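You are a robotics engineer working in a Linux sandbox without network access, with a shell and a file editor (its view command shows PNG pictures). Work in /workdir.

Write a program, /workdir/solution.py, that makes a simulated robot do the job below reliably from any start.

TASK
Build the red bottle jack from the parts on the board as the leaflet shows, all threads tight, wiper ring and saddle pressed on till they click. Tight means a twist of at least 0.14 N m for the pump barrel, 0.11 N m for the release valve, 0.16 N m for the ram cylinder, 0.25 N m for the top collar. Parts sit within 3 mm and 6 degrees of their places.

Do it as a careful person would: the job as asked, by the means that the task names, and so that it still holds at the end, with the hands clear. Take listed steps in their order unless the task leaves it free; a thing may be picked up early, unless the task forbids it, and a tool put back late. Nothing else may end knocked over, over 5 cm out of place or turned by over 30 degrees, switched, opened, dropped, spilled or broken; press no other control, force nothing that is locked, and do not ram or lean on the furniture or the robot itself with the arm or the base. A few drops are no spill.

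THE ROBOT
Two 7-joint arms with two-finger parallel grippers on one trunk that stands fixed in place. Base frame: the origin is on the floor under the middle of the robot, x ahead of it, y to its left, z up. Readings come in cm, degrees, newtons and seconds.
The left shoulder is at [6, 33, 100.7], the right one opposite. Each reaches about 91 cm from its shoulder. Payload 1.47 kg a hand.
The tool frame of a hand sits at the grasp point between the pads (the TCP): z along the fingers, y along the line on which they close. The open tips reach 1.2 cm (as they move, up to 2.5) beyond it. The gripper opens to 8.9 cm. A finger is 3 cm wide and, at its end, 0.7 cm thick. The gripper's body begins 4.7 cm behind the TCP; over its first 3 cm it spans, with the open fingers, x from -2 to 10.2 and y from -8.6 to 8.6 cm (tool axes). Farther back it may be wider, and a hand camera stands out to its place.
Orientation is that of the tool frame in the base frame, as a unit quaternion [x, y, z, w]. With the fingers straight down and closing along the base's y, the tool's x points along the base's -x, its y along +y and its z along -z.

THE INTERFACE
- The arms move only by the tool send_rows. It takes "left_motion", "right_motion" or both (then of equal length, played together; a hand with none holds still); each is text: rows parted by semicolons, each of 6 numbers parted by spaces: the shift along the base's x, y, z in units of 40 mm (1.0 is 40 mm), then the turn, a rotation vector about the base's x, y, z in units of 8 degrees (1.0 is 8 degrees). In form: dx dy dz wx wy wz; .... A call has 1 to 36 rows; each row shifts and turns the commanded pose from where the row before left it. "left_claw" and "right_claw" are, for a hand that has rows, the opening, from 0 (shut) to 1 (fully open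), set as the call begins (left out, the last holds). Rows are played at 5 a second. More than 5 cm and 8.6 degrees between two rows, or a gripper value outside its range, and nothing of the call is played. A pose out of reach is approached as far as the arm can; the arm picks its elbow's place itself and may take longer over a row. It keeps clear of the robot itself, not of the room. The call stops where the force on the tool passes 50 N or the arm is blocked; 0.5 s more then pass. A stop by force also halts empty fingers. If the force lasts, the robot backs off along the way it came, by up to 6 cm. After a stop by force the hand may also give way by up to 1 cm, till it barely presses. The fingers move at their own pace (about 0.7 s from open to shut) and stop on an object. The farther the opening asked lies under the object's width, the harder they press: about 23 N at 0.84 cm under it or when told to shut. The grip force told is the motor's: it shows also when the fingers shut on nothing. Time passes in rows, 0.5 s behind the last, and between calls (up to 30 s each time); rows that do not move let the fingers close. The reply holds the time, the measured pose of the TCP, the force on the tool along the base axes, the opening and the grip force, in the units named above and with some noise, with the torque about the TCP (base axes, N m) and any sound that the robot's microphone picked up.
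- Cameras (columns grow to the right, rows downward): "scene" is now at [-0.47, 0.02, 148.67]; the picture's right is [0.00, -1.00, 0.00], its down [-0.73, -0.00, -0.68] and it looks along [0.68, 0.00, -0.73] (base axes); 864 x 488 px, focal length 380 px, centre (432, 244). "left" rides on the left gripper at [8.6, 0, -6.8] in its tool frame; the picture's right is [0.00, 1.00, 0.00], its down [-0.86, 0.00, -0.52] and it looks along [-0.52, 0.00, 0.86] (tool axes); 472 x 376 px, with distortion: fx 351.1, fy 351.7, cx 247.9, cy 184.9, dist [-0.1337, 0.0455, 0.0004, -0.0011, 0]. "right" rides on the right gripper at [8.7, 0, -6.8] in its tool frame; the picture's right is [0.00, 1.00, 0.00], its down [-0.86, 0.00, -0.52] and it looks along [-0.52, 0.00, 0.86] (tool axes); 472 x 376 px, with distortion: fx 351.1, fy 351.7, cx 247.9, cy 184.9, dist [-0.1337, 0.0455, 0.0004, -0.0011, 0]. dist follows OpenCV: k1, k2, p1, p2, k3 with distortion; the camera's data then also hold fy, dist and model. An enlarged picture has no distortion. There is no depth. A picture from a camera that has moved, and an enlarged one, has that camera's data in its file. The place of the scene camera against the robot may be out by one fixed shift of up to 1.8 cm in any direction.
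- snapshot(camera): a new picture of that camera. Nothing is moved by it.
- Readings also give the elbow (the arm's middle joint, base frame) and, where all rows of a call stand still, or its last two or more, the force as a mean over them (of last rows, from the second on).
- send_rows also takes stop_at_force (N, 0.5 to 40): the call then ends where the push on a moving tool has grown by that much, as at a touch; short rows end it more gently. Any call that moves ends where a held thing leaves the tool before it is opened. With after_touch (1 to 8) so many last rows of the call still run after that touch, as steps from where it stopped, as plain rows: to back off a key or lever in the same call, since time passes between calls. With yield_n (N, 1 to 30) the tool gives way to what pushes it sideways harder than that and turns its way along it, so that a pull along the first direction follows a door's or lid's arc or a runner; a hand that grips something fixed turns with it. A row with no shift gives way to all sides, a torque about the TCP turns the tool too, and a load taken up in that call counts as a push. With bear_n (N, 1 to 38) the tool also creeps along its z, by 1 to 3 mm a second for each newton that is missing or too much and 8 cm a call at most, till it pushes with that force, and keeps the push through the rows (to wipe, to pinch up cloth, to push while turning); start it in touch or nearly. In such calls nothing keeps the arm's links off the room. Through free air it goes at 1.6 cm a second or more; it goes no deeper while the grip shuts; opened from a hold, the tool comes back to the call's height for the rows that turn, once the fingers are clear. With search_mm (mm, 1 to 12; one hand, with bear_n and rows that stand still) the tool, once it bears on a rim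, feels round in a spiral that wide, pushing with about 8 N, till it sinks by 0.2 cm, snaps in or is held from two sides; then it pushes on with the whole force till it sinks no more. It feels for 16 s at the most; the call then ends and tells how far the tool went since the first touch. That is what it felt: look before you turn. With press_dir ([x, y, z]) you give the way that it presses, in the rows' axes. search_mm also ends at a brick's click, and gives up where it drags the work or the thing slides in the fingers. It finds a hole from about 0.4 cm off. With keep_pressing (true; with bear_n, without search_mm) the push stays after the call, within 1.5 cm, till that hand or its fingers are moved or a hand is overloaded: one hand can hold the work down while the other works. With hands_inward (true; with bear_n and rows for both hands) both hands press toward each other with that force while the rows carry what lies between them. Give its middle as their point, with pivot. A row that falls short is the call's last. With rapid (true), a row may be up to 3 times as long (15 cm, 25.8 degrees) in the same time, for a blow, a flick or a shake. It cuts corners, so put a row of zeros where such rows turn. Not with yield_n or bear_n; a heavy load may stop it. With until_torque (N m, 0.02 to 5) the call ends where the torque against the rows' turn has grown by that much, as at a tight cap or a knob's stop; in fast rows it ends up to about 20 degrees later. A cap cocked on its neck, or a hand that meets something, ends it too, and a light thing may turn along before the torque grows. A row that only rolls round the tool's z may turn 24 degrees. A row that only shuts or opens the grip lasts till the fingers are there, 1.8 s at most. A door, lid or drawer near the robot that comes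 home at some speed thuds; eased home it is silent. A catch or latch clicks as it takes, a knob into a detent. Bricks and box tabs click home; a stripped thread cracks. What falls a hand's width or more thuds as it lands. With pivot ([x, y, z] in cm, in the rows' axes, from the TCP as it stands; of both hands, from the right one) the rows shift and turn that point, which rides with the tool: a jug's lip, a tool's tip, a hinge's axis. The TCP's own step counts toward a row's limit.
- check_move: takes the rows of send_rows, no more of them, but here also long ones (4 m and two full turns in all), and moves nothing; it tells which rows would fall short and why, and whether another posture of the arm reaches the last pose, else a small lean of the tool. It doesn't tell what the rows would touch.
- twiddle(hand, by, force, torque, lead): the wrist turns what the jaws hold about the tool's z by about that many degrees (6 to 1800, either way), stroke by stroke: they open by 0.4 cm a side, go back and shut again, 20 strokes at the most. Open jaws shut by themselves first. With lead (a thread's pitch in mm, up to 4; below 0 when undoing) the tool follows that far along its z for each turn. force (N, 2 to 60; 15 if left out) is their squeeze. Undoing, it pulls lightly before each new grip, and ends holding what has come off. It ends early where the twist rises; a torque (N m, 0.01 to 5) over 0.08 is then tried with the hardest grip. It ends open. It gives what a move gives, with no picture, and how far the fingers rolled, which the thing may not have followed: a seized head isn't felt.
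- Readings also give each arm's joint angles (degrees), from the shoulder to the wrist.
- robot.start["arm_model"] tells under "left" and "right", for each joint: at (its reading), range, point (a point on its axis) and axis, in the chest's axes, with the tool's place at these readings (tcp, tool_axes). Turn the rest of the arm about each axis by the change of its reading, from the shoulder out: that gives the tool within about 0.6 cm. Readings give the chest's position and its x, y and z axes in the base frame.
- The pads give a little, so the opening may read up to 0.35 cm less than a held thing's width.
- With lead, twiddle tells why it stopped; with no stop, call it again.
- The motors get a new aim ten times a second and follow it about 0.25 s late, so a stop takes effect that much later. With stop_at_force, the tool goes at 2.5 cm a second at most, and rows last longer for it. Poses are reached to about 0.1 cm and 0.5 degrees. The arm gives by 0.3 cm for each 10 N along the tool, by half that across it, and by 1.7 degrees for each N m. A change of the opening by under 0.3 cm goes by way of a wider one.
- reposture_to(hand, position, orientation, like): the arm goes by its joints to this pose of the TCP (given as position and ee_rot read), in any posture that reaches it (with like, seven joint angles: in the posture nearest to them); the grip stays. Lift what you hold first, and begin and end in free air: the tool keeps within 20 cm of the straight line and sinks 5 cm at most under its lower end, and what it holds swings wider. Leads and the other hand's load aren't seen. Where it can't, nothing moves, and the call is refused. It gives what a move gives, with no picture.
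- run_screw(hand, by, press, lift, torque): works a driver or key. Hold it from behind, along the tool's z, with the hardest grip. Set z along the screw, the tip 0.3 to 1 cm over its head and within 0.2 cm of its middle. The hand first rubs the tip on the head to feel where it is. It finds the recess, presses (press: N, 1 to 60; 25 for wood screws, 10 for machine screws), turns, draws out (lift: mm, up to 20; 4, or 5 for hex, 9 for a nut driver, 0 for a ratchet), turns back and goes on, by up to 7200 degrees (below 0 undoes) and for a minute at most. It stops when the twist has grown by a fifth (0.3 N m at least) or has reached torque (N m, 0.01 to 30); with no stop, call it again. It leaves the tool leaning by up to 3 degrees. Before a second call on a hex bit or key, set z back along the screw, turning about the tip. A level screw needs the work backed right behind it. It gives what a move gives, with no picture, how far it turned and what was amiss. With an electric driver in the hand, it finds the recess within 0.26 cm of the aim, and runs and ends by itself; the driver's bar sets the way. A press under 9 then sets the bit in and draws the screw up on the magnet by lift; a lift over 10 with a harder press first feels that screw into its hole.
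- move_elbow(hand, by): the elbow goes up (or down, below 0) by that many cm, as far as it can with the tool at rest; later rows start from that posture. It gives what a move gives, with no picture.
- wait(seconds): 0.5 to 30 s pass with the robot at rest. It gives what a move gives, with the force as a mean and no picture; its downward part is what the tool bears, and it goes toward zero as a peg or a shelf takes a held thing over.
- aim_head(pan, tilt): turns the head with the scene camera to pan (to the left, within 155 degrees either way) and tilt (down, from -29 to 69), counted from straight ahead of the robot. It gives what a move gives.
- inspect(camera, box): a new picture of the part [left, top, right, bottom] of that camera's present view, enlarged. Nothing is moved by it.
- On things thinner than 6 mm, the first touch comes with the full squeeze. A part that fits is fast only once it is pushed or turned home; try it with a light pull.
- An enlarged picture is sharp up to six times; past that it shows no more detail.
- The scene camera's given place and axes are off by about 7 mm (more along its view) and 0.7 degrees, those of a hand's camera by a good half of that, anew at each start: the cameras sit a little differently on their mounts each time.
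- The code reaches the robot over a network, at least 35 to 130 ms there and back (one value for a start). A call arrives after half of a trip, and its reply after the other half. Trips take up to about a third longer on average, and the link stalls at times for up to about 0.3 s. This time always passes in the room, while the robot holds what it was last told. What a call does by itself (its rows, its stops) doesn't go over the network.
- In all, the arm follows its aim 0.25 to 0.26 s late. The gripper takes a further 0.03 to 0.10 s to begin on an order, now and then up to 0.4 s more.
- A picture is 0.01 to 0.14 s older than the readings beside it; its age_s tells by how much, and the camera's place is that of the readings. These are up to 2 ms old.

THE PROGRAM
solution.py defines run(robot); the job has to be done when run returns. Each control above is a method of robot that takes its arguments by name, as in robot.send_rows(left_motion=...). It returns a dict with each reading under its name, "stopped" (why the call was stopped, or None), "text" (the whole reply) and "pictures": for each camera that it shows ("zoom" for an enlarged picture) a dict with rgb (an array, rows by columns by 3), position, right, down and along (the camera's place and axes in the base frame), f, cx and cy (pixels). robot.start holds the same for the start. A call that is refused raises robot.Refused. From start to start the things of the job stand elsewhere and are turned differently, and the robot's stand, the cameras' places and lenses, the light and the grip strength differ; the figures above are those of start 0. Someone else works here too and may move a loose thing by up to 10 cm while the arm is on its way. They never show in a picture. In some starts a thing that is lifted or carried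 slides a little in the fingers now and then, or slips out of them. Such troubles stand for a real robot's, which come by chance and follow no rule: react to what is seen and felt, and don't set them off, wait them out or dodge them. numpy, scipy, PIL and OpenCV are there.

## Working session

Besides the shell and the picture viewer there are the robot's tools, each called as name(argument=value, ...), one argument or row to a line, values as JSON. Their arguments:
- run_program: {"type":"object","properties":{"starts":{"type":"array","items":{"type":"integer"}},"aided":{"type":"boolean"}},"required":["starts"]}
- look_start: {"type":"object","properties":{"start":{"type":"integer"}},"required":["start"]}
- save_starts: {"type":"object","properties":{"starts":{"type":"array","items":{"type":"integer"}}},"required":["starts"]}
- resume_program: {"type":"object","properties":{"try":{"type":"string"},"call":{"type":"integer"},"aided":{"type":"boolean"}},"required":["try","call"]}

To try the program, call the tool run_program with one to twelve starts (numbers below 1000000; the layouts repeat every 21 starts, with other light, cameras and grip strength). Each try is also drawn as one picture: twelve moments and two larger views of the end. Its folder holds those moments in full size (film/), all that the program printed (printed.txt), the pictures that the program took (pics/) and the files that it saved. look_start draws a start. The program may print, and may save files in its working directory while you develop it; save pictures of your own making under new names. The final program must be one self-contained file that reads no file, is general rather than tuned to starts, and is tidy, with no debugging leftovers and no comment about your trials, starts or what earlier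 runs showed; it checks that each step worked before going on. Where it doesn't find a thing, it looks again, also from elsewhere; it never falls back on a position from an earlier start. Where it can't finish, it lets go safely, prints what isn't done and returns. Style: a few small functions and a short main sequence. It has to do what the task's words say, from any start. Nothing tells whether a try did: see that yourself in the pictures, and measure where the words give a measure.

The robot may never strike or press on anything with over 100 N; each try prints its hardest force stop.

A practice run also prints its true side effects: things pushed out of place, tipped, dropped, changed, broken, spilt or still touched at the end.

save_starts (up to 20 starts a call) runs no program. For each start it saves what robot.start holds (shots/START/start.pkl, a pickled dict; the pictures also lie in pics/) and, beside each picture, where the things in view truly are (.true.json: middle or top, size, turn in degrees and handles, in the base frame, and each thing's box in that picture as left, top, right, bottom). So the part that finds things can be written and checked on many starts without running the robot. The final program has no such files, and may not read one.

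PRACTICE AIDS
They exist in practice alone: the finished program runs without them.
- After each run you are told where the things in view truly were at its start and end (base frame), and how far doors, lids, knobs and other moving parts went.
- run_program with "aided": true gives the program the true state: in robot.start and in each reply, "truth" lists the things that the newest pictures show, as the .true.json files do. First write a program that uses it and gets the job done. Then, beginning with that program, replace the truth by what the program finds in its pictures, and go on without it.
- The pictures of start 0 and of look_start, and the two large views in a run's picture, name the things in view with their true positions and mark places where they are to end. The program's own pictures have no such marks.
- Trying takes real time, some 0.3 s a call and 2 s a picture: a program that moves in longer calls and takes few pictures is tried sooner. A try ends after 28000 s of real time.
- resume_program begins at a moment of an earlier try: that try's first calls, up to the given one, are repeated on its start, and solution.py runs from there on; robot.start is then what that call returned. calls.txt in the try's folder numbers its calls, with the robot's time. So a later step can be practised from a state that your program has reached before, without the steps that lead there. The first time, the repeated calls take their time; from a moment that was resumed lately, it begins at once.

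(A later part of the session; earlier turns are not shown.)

run_program(
  starts=[11,14,1],
  aided=true,
)

```text
start 11: the program ran to its end; ended at 363 s after 349 calls; force stops 0; side effects: none; picture: runs/018_start11/film.png
truly, at the start (base frame, cm): check valve middle [42.0, 16.0, 86.9], turned 2.0 degrees; pump plunger middle [61.7, -10.9, 90.1], turned -23.0 degrees; tank seal middle [49.0, 19.5, 88.9], turned -90.0 degrees; oil tank middle [59.7, 26.0, 92.2], turned 81.0 degrees; ram middle [58.0, -13.8, 94.5], turned -90.0 degrees; pump barrel middle [41.6, 3.2, 88.3], turned 121.0 degrees; release valve middle [48.5, 11.2, 89.4], turned -90.0 degrees; ram cylinder middle [53.6, -15.0, 93.0], turned 16.0 degrees; top collar middle [60.6, -28.6, 88.6], turned -108.0 degrees; wiper ring middle [47.7, 3.5, 89.0], turned -90.0 degrees; saddle middle [66.4, -14.3, 87.1], turned 169.0 degrees; vice jaw middle [40.7, -43.5, 93.0], slid to 0.0 (shut 0.0, open 8.0); jack board middle [53.5, -1.0, 87.7], turned -90.0 degrees; vice screw bar middle [33.3, -43.5, 90.6], turned to 0.0 degrees (shut 0.0, open 200.0); jack base middle [57.0, -1.0, 89.1], turned -90.0 degrees
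truly, at the end (base frame, cm): check valve middle [42.0, 16.0, 86.9], turned 2.0 degrees; pump plunger middle [61.6, -10.9, 90.1], turned -23.0 degrees; tank seal middle [49.0, 19.5, 88.9], turned -90.0 degrees; oil tank middle [59.7, 26.0, 92.2], turned 81.0 degrees; ram middle [57.9, -13.8, 94.5], turned -90.0 degrees; pump barrel middle [41.6, 3.2, 88.3], turned 121.0 degrees; release valve middle [57.0, 4.2, 90.3], turned -98.0 degrees; ram cylinder middle [53.5, -15.0, 93.0], turned 16.0 degrees; top collar middle [60.4, -28.6, 88.6], turned -108.0 degrees; wiper ring middle [47.6, 3.5, 89.0], turned -90.0 degrees; saddle middle [66.4, -14.3, 87.1], turned 169.0 degrees; jack base middle [56.9, -1.0, 89.1], turned -91.0 degrees; jack board middle [53.4, -1.0, 87.7], turned -90.0 degrees; sanding block middle [72.5, 7.5, 87.5], turned -32.0 degrees; steel base plate middle [76.0, -4.5, 86.5], turned -90.0 degrees; nut middle [82.0, 9.0, 86.5], turned -90.0 degrees
truly, parts that move: vice jaw slides from 0 (shut) to 80 (open) mm: 0 at the start, 0 to 0 on the way, 0 at the end; vice screw bar turns from 0 (shut) to 200 (open) degrees: 0 at the start, 0 to 0 on the way, 0 at the end; tool drawer slides from 0 (shut) to 320 (open) mm: 0 at the start, 0 to 0 on the way, 0 at the end

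start 14: the program ran to its end; ended at 389 s after 346 calls; force stops 0; side effects: none; picture: runs/018_start14/film.png
truly, at the start (base frame, cm): check valve middle [57.7, -21.0, 88.3], turned -47.0 degrees; pump plunger middle [60.3, -33.4, 90.1], turned 180.0 degrees; tank seal middle [54.0, 9.5, 88.9], turned -90.0 degrees; oil tank middle [67.4, 10.3, 92.2], turned -164.0 degrees; ram middle [63.0, -23.8, 94.5], turned -90.0 degrees; pump barrel middle [46.7, -37.5, 88.3], turned -112.0 degrees; release valve middle [53.5, 1.2, 89.4], turned -90.0 degrees; ram cylinder middle [46.8, -5.2, 91.6], turned 105.0 degrees; top collar middle [66.4, -37.6, 88.6], turned 123.0 degrees; wiper ring middle [52.7, -6.5, 89.0], turned -90.0 degrees; saddle middle [50.4, -17.0, 88.5], turned -73.0 degrees; vice screw bar middle [38.3, -53.5, 90.6], turned to 0.0 degrees (shut 0.0, open 200.0); vice jaw middle [45.7, -53.5, 93.0], slid to 0.0 (shut 0.0, open 8.0); jack board middle [58.5, -11.0, 87.7], turned -90.0 degrees; jack base middle [62.0, -11.0, 89.1], turned -90.0 degrees; tool drawer middle [63.3, 13.7, 75.3], slid to 0.0 (shut 0.0, open 32.0)
truly, at the end (base frame, cm): check valve middle [57.5, -21.1, 88.3], turned -47.0 degrees; tank seal middle [53.9, 9.4, 88.9], turned -90.0 degrees; oil tank middle [67.3, 10.2, 92.2], turned -164.0 degrees; ram middle [62.8, -23.9, 94.5], turned -90.0 degrees; release valve middle [62.0, -5.9, 90.3], turned 85.0 degrees; ram cylinder middle [46.8, -5.2, 91.6], turned 105.0 degrees; top collar middle [66.2, -37.7, 88.6], turned 122.0 degrees; wiper ring middle [52.6, -6.5, 89.0], turned -90.0 degrees; saddle middle [50.3, -17.0, 88.5], turned -73.0 degrees; jack base middle [61.9, -11.1, 89.1],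 turned -91.0 degrees; jack board middle [58.4, -11.1, 87.7], turned -90.0 degrees; sanding block middle [77.5, -2.5, 87.5], turned -32.0 degrees; steel base plate middle [81.0, -14.5, 86.5], turned -90.0 degrees; nut middle [87.0, -1.0, 86.5], turned -90.0 degrees; nut middle [88.0, -4.5, 86.5], turned -70.0 degrees; wheel dresser middle [80.1, 14.9, 86.9], turned -29.0 degrees
truly, parts that move: vice screw bar turns from 0 (shut) to 200 (open) degrees: 0 at the start, 0 to 0 on the way, 0 at the end; vice jaw slides from 0 (shut) to 80 (open) mm: 0 at the start, 0 to 0 on the way, 0 at the end; tool drawer slides from 0 (shut) to 320 (open) mm: 0 at the start, 0 to 0 on the way, 0 at the end

start 1: the program ran to its end; ended at 376 s after 351 calls; force stops 0; side effects: none; picture: runs/018_start1/film.png
truly, at the start (base frame, cm): check valve middle [47.2, 12.8, 86.9], turned -2.0 degrees; pump plunger middle [63.0, -26.9, 90.1], turned 7.0 degrees; tank seal middle [54.0, 19.5, 88.9], turned -90.0 degrees; oil tank middle [61.6, 24.0, 92.2], turned 165.0 degrees; ram middle [63.0, -13.8, 94.5], turned -90.0 degrees; pump barrel middle [62.4, -31.6, 88.3], turned 41.0 degrees; release valve middle [53.5, 11.2, 89.4], turned -90.0 degrees; ram cylinder middle [76.2, 26.0, 91.6], turned 39.0 degrees; top collar middle [71.5, -11.8, 87.2], turned 5.0 degrees; wiper ring middle [52.7, 3.5, 89.0], turned -90.0 degrees; saddle middle [46.5, -9.4, 87.1], turned -145.0 degrees; jack board middle [58.5, -1.0, 87.7], turned -90.0 degrees; jack base middle [62.0, -1.0, 89.1], turned -90.0 degrees; vice jaw middle [45.7, -43.5, 93.0], slid to 0.0 (shut 0.0, open 8.0); vice screw bar middle [38.3, -43.5, 90.6], turned to 0.0 degrees (shut 0.0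, open 200.0)
truly, at the end (base frame, cm): check valve middle [47.2, 12.8, 86.9], turned -2.0 degrees; pump plunger middle [63.0, -26.9, 90.1], turned 7.0 degrees; tank seal middle [54.1, 19.5, 88.9], turned -90.0 degrees; oil tank middle [61.7, 24.0, 92.2], turned 165.0 degrees; ram middle [63.0, -13.8, 94.5], turned -90.0 degrees; pump barrel middle [62.0, -6.2, 92.5], turned -39.0 degrees; release valve middle [53.5, 11.2, 89.4], turned -90.0 degrees; ram cylinder middle [76.2, 26.0, 91.6], turned 39.0 degrees; top collar middle [71.5, -11.8, 87.2], turned 5.0 degrees; wiper ring middle [52.7, 3.5, 89.0], turned -90.0 degrees; saddle middle [46.5, -9.4, 87.1], turned -145.0 degrees; jack base middle [62.0, -1.0, 89.1], turned -91.0 degrees; jack board middle [58.5, -1.0, 87.7], turned -90.0 degrees; steel base plate middle [81.0, -4.5, 86.5], turned -90.0 degrees; sanding block middle [77.5, 7.5, 87.5], turned -32.0 degrees; rag drawer middle [63.3, -21.8, 75.3], slid to 0.0 (shut 0.0, open 32.0)
truly, parts that move: vice jaw slides from 0 (shut) to 80 (open) mm: 0 at the start, 0 to 0 on the way, 0 at the end; vice screw bar turns from 0 (shut) to 200 (open) degrees: 0 at the start, 0 to 0 on the way, 0 at the end; rag drawer slides from 0 (shut) to 320 (open) mm: 0 at the start, 0 to 0 on the way, 0 at the end
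```

```bash
cd /workdir/runs; for s in 11 14 1; do echo == $s; grep -v "#\|shut" 018_start$s/trace.txt | awk '!/^[0-9]/ || $1%2==0' | cut -c1-120; done
```

```text
== 11
 entered False [-0.04 5.12 1.48] [ 0. 0. -1.]
 lowered [-0. 5.23 1.38] [-0.5 1.1 -0.7] TRUE [0. 5.2 1.45] 1 -94.0
 stroke 180 180.24 False [-0.02 5.16 1.14] 0.7 [-5.8 3.1 7.7] TRUE [0. 5.2 1.15] 0 86.0
 stroke 180 360.0 False [0.02 5.21 1.05] 0.69 [-2.8 1.2 6.2] TRUE [0. 5.2 1.15] 0 -94.0
 stroke 180 540.16 False [0. 5.19 0.98] 0.68 [0.2 0.2 2.8] TRUE [0. 5.2 1.05] 0 86.0
 stroke 180 720.16 False [-0.02 5.15 0.93] 0.68 [-3.6 3.6 8. ] TRUE [0. 5.2 0.95] 0 -94.0
 stroke 180 899.92 False [0.02 5.13 0.89] 0.67 [-1.8 1. 4. ] TRUE [0. 5.2 0.85] 0 86.0
 stroke 180 1068.49 True [-0.02 5.19 0.82] 0.68 [-0.6 1.1 0.8] TRUE [0. 5.2 0.85] 0 -83.0
 tighten [0.1 0.12 0.13 0.15 0.17 0.16 0.16 0.17] [ 1. -0.5 0.4]
0 174.41 0.19 0.68 [-0.2 0.2 0.4] TRUE [0. 5.2 0.85] 0 -96.0 -90.0 [57.0, -1.0, 89.1]
2 171.72 0.43 0.72 [ 1.1 -0.6 0.4] TRUE [0.1 5.2 0.85] 0 -98.0 -91.0 [57.0, -1.0, 89.1]
4 169.29 0.69 0.81 [ 3.5 -1.2 0.7] TRUE [0.1 5.2 0.85] 0 -98.0 -91.0 [57.0, -1.0, 89.1]
6 166.28 0.67 0.91 [ 2.9 -0.6 -0.2] TRUE [0.1 5.2 0.85] 0 -98.0 -91.0 [57.0, -1.0, 89.1]
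8 163.33 0.68 1.05 [3.7 0.7 0.1] TRUE [0.1 5.2 0.85] 0 -98.0 -91.0 [57.0, -1.0, 89.1]
10 160.21 0.69 1.16 [3.6 0.6 1.4] TRUE [0.1 5.2 0.85] 0 -98.0 -91.0 [57.0, -1.0, 89.1]
12 157.32 0.72 1.28 [ 3.6 -0.6 -0.8] TRUE [0.1 5.2 0.85] 0 -98.0 -91.0 [57.0, -1.0, 89.1]
14 154.52 0.7 1.38 [3.2 1.4 1.4] TRUE [0. 5.2 0.85] 0 -98.0 -91.0 [57.0, -1.0, 89.1]
16 151.02 0.74 1.52 [ 3.9 -0.1 -0.4] TRUE [0. 5.2 0.85] 0 -98.0 -91.0 [56.9, -1.0, 89.1]
18 148.05 0.74 1.65 [ 3.5 -1.2 -0.2] TRUE [0. 5.2 0.85] 0 -98.0 -91.0 [56.9, -1.0, 89.1]
20 145.44 0.73 1.76 [ 4.7 0.2 -0.1] TRUE [0. 5.2 0.85] 0 -98.0 -91.0 [56.9, -1.0, 89.1]
22 142.31 0.71 1.88 [-0.1 -1.9 1.3] TRUE [0. 5.2 0.85] 0 -98.0 -91.0 [56.9, -1.0, 89.1]
24 139.29 0.71 1.97 [-0.1 -0.5 -0.6] TRUE [0. 5.2 0.85] 0 -98.0 -91.0 [56.9, -1.0, 89.1]
26 136.26 0.7 2.09 [-0.1 0.1 -0.4] TRUE [0. 5.2 0.85] 0 -98.0 -91.0 [56.9, -1.0, 89.1]
28 133.07 0.65 2.16 [ 2.1 1.3 -0.6] TRUE [0. 5.2 0.85] 0 -98.0 -91.0 [56.9, -1.0, 89.1]
{'name': 'release valve', 'centre': [57.0, 4.2, 90.3], 'size': [3.0, 1.0, 4.1], 'yaw': -98.0, 'tilt': 0, 'foot_top_z': [
== 14
 ROUTE 31.17
 entered False [-0.03 5.27 1.55] [0.2 2.2 1.1]
 lowered [-0.01 5.31 1.39] [-1. 3.1 2.8] TRUE [0. 4.9 1.45] 9 -94.0
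 stroke 180 179.93 False [0. 4.99 1.35] 0.68 [-2.5 1.7 6.1] TRUE [0. 5.4 1.45] 8 86.0
 stroke 180 360.32 False [0.01 5.13 1.3 ] 0.69 [-1.5 -2.1 6.6] TRUE [0. 5.2 1.15] 0 -94.0
 stroke 180 540.15 False [0.08 5.15 1.14] 0.7 [-2. 0.1 7.5] TRUE [0. 5.2 1.15] 0 86.0
 stroke 180 720.31 False [0.07 5.17 1.04] 0.66 [-1. -0.7 5.9] TRUE [0. 5.2 1.05] 0 -94.0
 stroke 180 900.86 False [0.03 5.18 0.93] 0.69 [-0.6 0. 5.7] TRUE [0. 5.2 0.95] 0 85.0
 stroke 180 1080.62 False [0.01 5.17 0.86] 0.68 [-3.1 -0.1 5.1] TRUE [0. 5.2 0.85] 0 -94.0
 stroke 180 1248.49 True [0.05 5.25 0.71] 0.68 [-0.7 0.7 0.9] TRUE [0. 5.2 0.85] 0 98.0
 tighten [0.09 0.11 0.15 0.14 0.18] [ 0.1 -1.5 2.1]
0 179.68 0.18 0.68 [0.8 0.1 4.9] TRUE [0. 5.2 0.85] 0 90.0 -90.0 [62.0, -11.0, 89.1]
2 176.84 0.15 0.68 [ 0.3 -0.8 4.1] TRUE [0. 5.2 0.85] 0 87.0 -91.0 [62.0, -11.0, 89.1]
4 174.3 0.55 0.74 [ 1.4 -0.8 4.8] TRUE [0.1 5.2 0.85] 0 85.0 -91.0 [62.0, -11.0, 89.1]
6 171.69 0.58 0.85 [ 0.8 -1.2 2.5] TRUE [0.1 5.2 0.85] 0 85.0 -91.0 [62.0, -11.0, 89.1]
8 168.68 0.59 0.98 [1. 0.2 2.8] TRUE [0.1 5.2 0.85] 0 85.0 -91.0 [62.0, -11.0, 89.1]
10 165.74 0.61 1.03 [0.4 0. 2.9] TRUE [0.1 5.2 0.85] 0 85.0 -91.0 [62.0, -11.0, 89.1]
12 162.71 0.62 1.17 [2. 1.6 2.1] TRUE [0.1 5.2 0.85] 0 85.0 -91.0 [62.0, -11.0, 89.1]
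14 159.86 0.62 1.24 [3.7 3. 2.9] TRUE [0.1 5.2 0.85] 0 85.0 -91.0 [62.0, -11.0, 89.1]
16 156.69 0.66 1.36 [3.2 1.7 1.3] TRUE [0. 5.2 0.85] 0 85.0 -91.0 [62.0, -11.0, 89.1]
18 153.7 0.66 1.49 [4.5 2.3 2.2] TRUE [0. 5.1 0.85] 0 85.0 -91.0 [61.9, -11.0, 89.1]
20 151.01 0.67 1.53 [3.5 2.3 2.2] TRUE [0. 5.1 0.85] 0 85.0 -91.0 [61.9, -11.1, 89.1]
22 147.54 0.66 1.69 [3.6 3.1 1.1] TRUE [0. 5.1 0.85] 0 85.0 -91.0 [61.9, -11.1, 89.1]
24 144.83 0.64 1.75 [2.5 1.8 3.2] TRUE [0. 5.1 0.85] 0 85.0 -91.0 [61.9, -11.1, 89.1]
26 141.85 0.64 1.84 [3.3 2.1 2.8] TRUE [0. 5.1 0.85] 0 85.0 -91.0 [61.9, -11.1, 89.1]
28 138.81 0.6 1.9 [3.7 2.9 2.4] TRUE [0. 5.1 0.85] 0 85.0 -91.0 [61.9, -11.1, 89.1]
{'name': 'release valve', 'centre': [62.0, -5.9, 90.3], 'size': [3.0, 1.0, 4.1], 'yaw': 85.0, 'tilt': 0, 'foot_top_z': [
== 1
 ROUTE 29.51
 entered True [-0.06 -5.18 3.29] [-0.3 -0.1 -0.1]
 searched [-0.03 -5.16 3.2 ] [ 1.2 2.6 -1.8] ['the right tool went since the first touch: [-0.04, 0.1, -0.1]', 'stopped 
 lowered [-0.03 -5.16 3.2 ] [ 1.2 2.6 -1.8] TRUE [-0.1 -5.1 3.3] 0 -39.0
 stroke 135 135.23 False [-0.1 -5.16 3.15] 2.09 [-4. 2.2 3.8] TRUE [ 0. -5.1 3.2] 0 -175.0
 stroke 135 270.35 False [-0.07 -5.15 3.08] 2.07 [-1.6 -0.2 4.2] TRUE [ 0. -5.1 3.1] 0 52.0
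 stroke 135 405.25 False [-0.02 -5.15 3.06] 1.99 [-4. -0.4 4.8] TRUE [ 0. -5.2 3.1] 0 -83.0
 stroke 135 540.15 False [ 0.08 -5.15 3. ] 2.03 [-3. -1.1 4.8] TRUE [ 0. -5.2 3. ] 0 136.0
 stroke 135 674.93 False [ 0.02 -5.14 2.99] 2.09 [-1.3 -1.6 6.4] TRUE [ 0. -5.2 3. ] 0 1.0
 stroke 135 809.58 False [-0.03 -5.17 2.94] 2.08 [-1.4 0.1 5.6] TRUE [ 0. -5.2 2.9] 0 -133.0
 stroke 135 944.36 False [ 0.02 -5.19 2.9 ] 2.0 [-6.3 0.2 6.7] TRUE [ 0. -5.2 2.9] 0 97.0
 stroke 135 1066.49 True [ 0.06 -5.18 2.82] 2.03 [-0.1 -0.4 -0.3] TRUE [ 0. -5.2 2.8] 0 -30.0
 tighten [0.2 0.21] [-2.8 0.6 0.4]
0 -58.56 0.18 2.03 [-0.3 -0.4 0. ] TRUE [ 0. -5.2 2.8] 0 -37.0 -90.0 [62.0, -1.0, 89.1]
2 -61.76 0.21 2.03 [ 0.8 -0.2 -0.1] TRUE [ 0. -5.2 2.8] 0 -38.0 -90.0 [62.0, -1.0, 89.1]
4 -64.82 0.16 2.08 [-0.3 -2.1 0.2] TRUE [ 0. -5.2 2.8] 0 -38.0 -90.0 [62.0, -1.0, 89.1]
6 -67.74 0.15 2.08 [ 1.1 -0.3 0.3] TRUE [ 0. -5.2 2.8] 0 -38.0 -90.0 [62.0, -1.0, 89.1]
8 -70.66 0.14 2.08 [-0.1 0. 1.1] TRUE [ 0. -5.2 2.8] 0 -39.0 -90.0 [62.0, -1.0, 89.1]
10 -74.01 0.09 2.08 [-3.6 1.7 1.2] TRUE [ 0. -5.2 2.8] 0 -39.0 -91.0 [62.1, -1.0, 89.1]
12 -76.79 0.1 2.08 [-0.5 -0.9 -0.2] TRUE [ 0. -5.2 2.8] 0 -39.0 -91.0 [62.1, -1.0, 89.1]
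14 -79.9 0.04 2.08 [ 0.6 -0.6 -0.5] TRUE [ 0. -5.2 2.8] 0 -39.0 -91.0 [62.1, -1.0, 89.1]
16 -83.12 0.03 2.08 [-0.1 -0.5 -0.8] TRUE [ 0. -5.2 2.8] 0 -39.0 -91.0 [62.1, -1.0, 89.1]
18 -85.87 0.03 2.05 [-1.1 -0.6 0.3] TRUE [ 0. -5.2 2.8] 0 -39.0 -91.0 [62.1, -1.0, 89.1]
20 -89.09 -0.06 2.05 [-0.1 -1.5 0.2] TRUE [ 0. -5.2 2.8] 0 -39.0 -91.0 [62.1, -1.0, 89.1]
22 -92.06 0.05 1.97 [ 0. -0.4 -0.3] TRUE [ 0. -5.2 2.8] 0 -39.0 -91.0 [62.0, -1.0, 89.1]
24 -94.47 0.22 1.97 [-1.6 -1.5 -1.1] TRUE [ 0. -5.2 2.8] 0 -39.0 -91.0 [62.0, -1.0, 89.1]
26 -97.57 0.21 2.04 [ 0. -0.3 -1. ] TRUE [ 0. -5.2 2.8] 0 -39.0 -91.0 [62.0, -1.0, 89.1]
28 -100.56 0.23 2.04 [-0.1 -0.6 0.5] TRUE [ 0. -5.2 2.8] 0 -39.0 -91.0 [62.0, -1.0, 89.1]
{'name': 'pump barrel', 'centre': [62.0, -6.2, 92.5], 'size': [2.6, 2.3, 4.6], 'yaw': -39.0, 'tilt': 0, 'foot_top_z': [9
```

```bash
cd /workdir/dev; ls; wc -l src/*; cat build.sh
```

```text
ba0.py
build.sh
col.py
cover.py
crop.py
data
det.py
det1.py
devtools.py
dims.py
elb.py
fake.py
gt.py
lib0.py
lib1.py
main_mech.py
meas.py
mkstate.py
mont.py
off.py
ov.py
ov2.py
ovl.py
plantest.py
rank.py
src
src_v0
src_v1
st.py
sub.py
survey_prog.py
t.py
tab.py
  203 src/a_base.py
   87 src/b_parts.py
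  224 src/c_arm.py
  142 src/d_view.py
   54 src/e_fit.py
  164 src/f_find.py
   90 src/g_site.py
  203 src/h_plan.py
  170 src/i_look.py
  265 src/j_work.py
    1 src/z_dev.py
 1603 total
#!/bin/bash
# build.sh final | dev | <main file> [python settings]
cd /workdir/dev
if [ "$1" = final ]; then cat src/*.py | grep -v '# DEV$' > ../solution.py
elif [ "$1" = dev ]; then cat src/*.py > ../solution.py
else (cat src/*.py; echo "STATE,FIRST,LAST=None,0,11"; echo "$2"; cat $1) > ../solution.py; fi
python -c "import ast;ast.parse(open('/workdir/solution.py').read())"; wc -l ../solution.py
```

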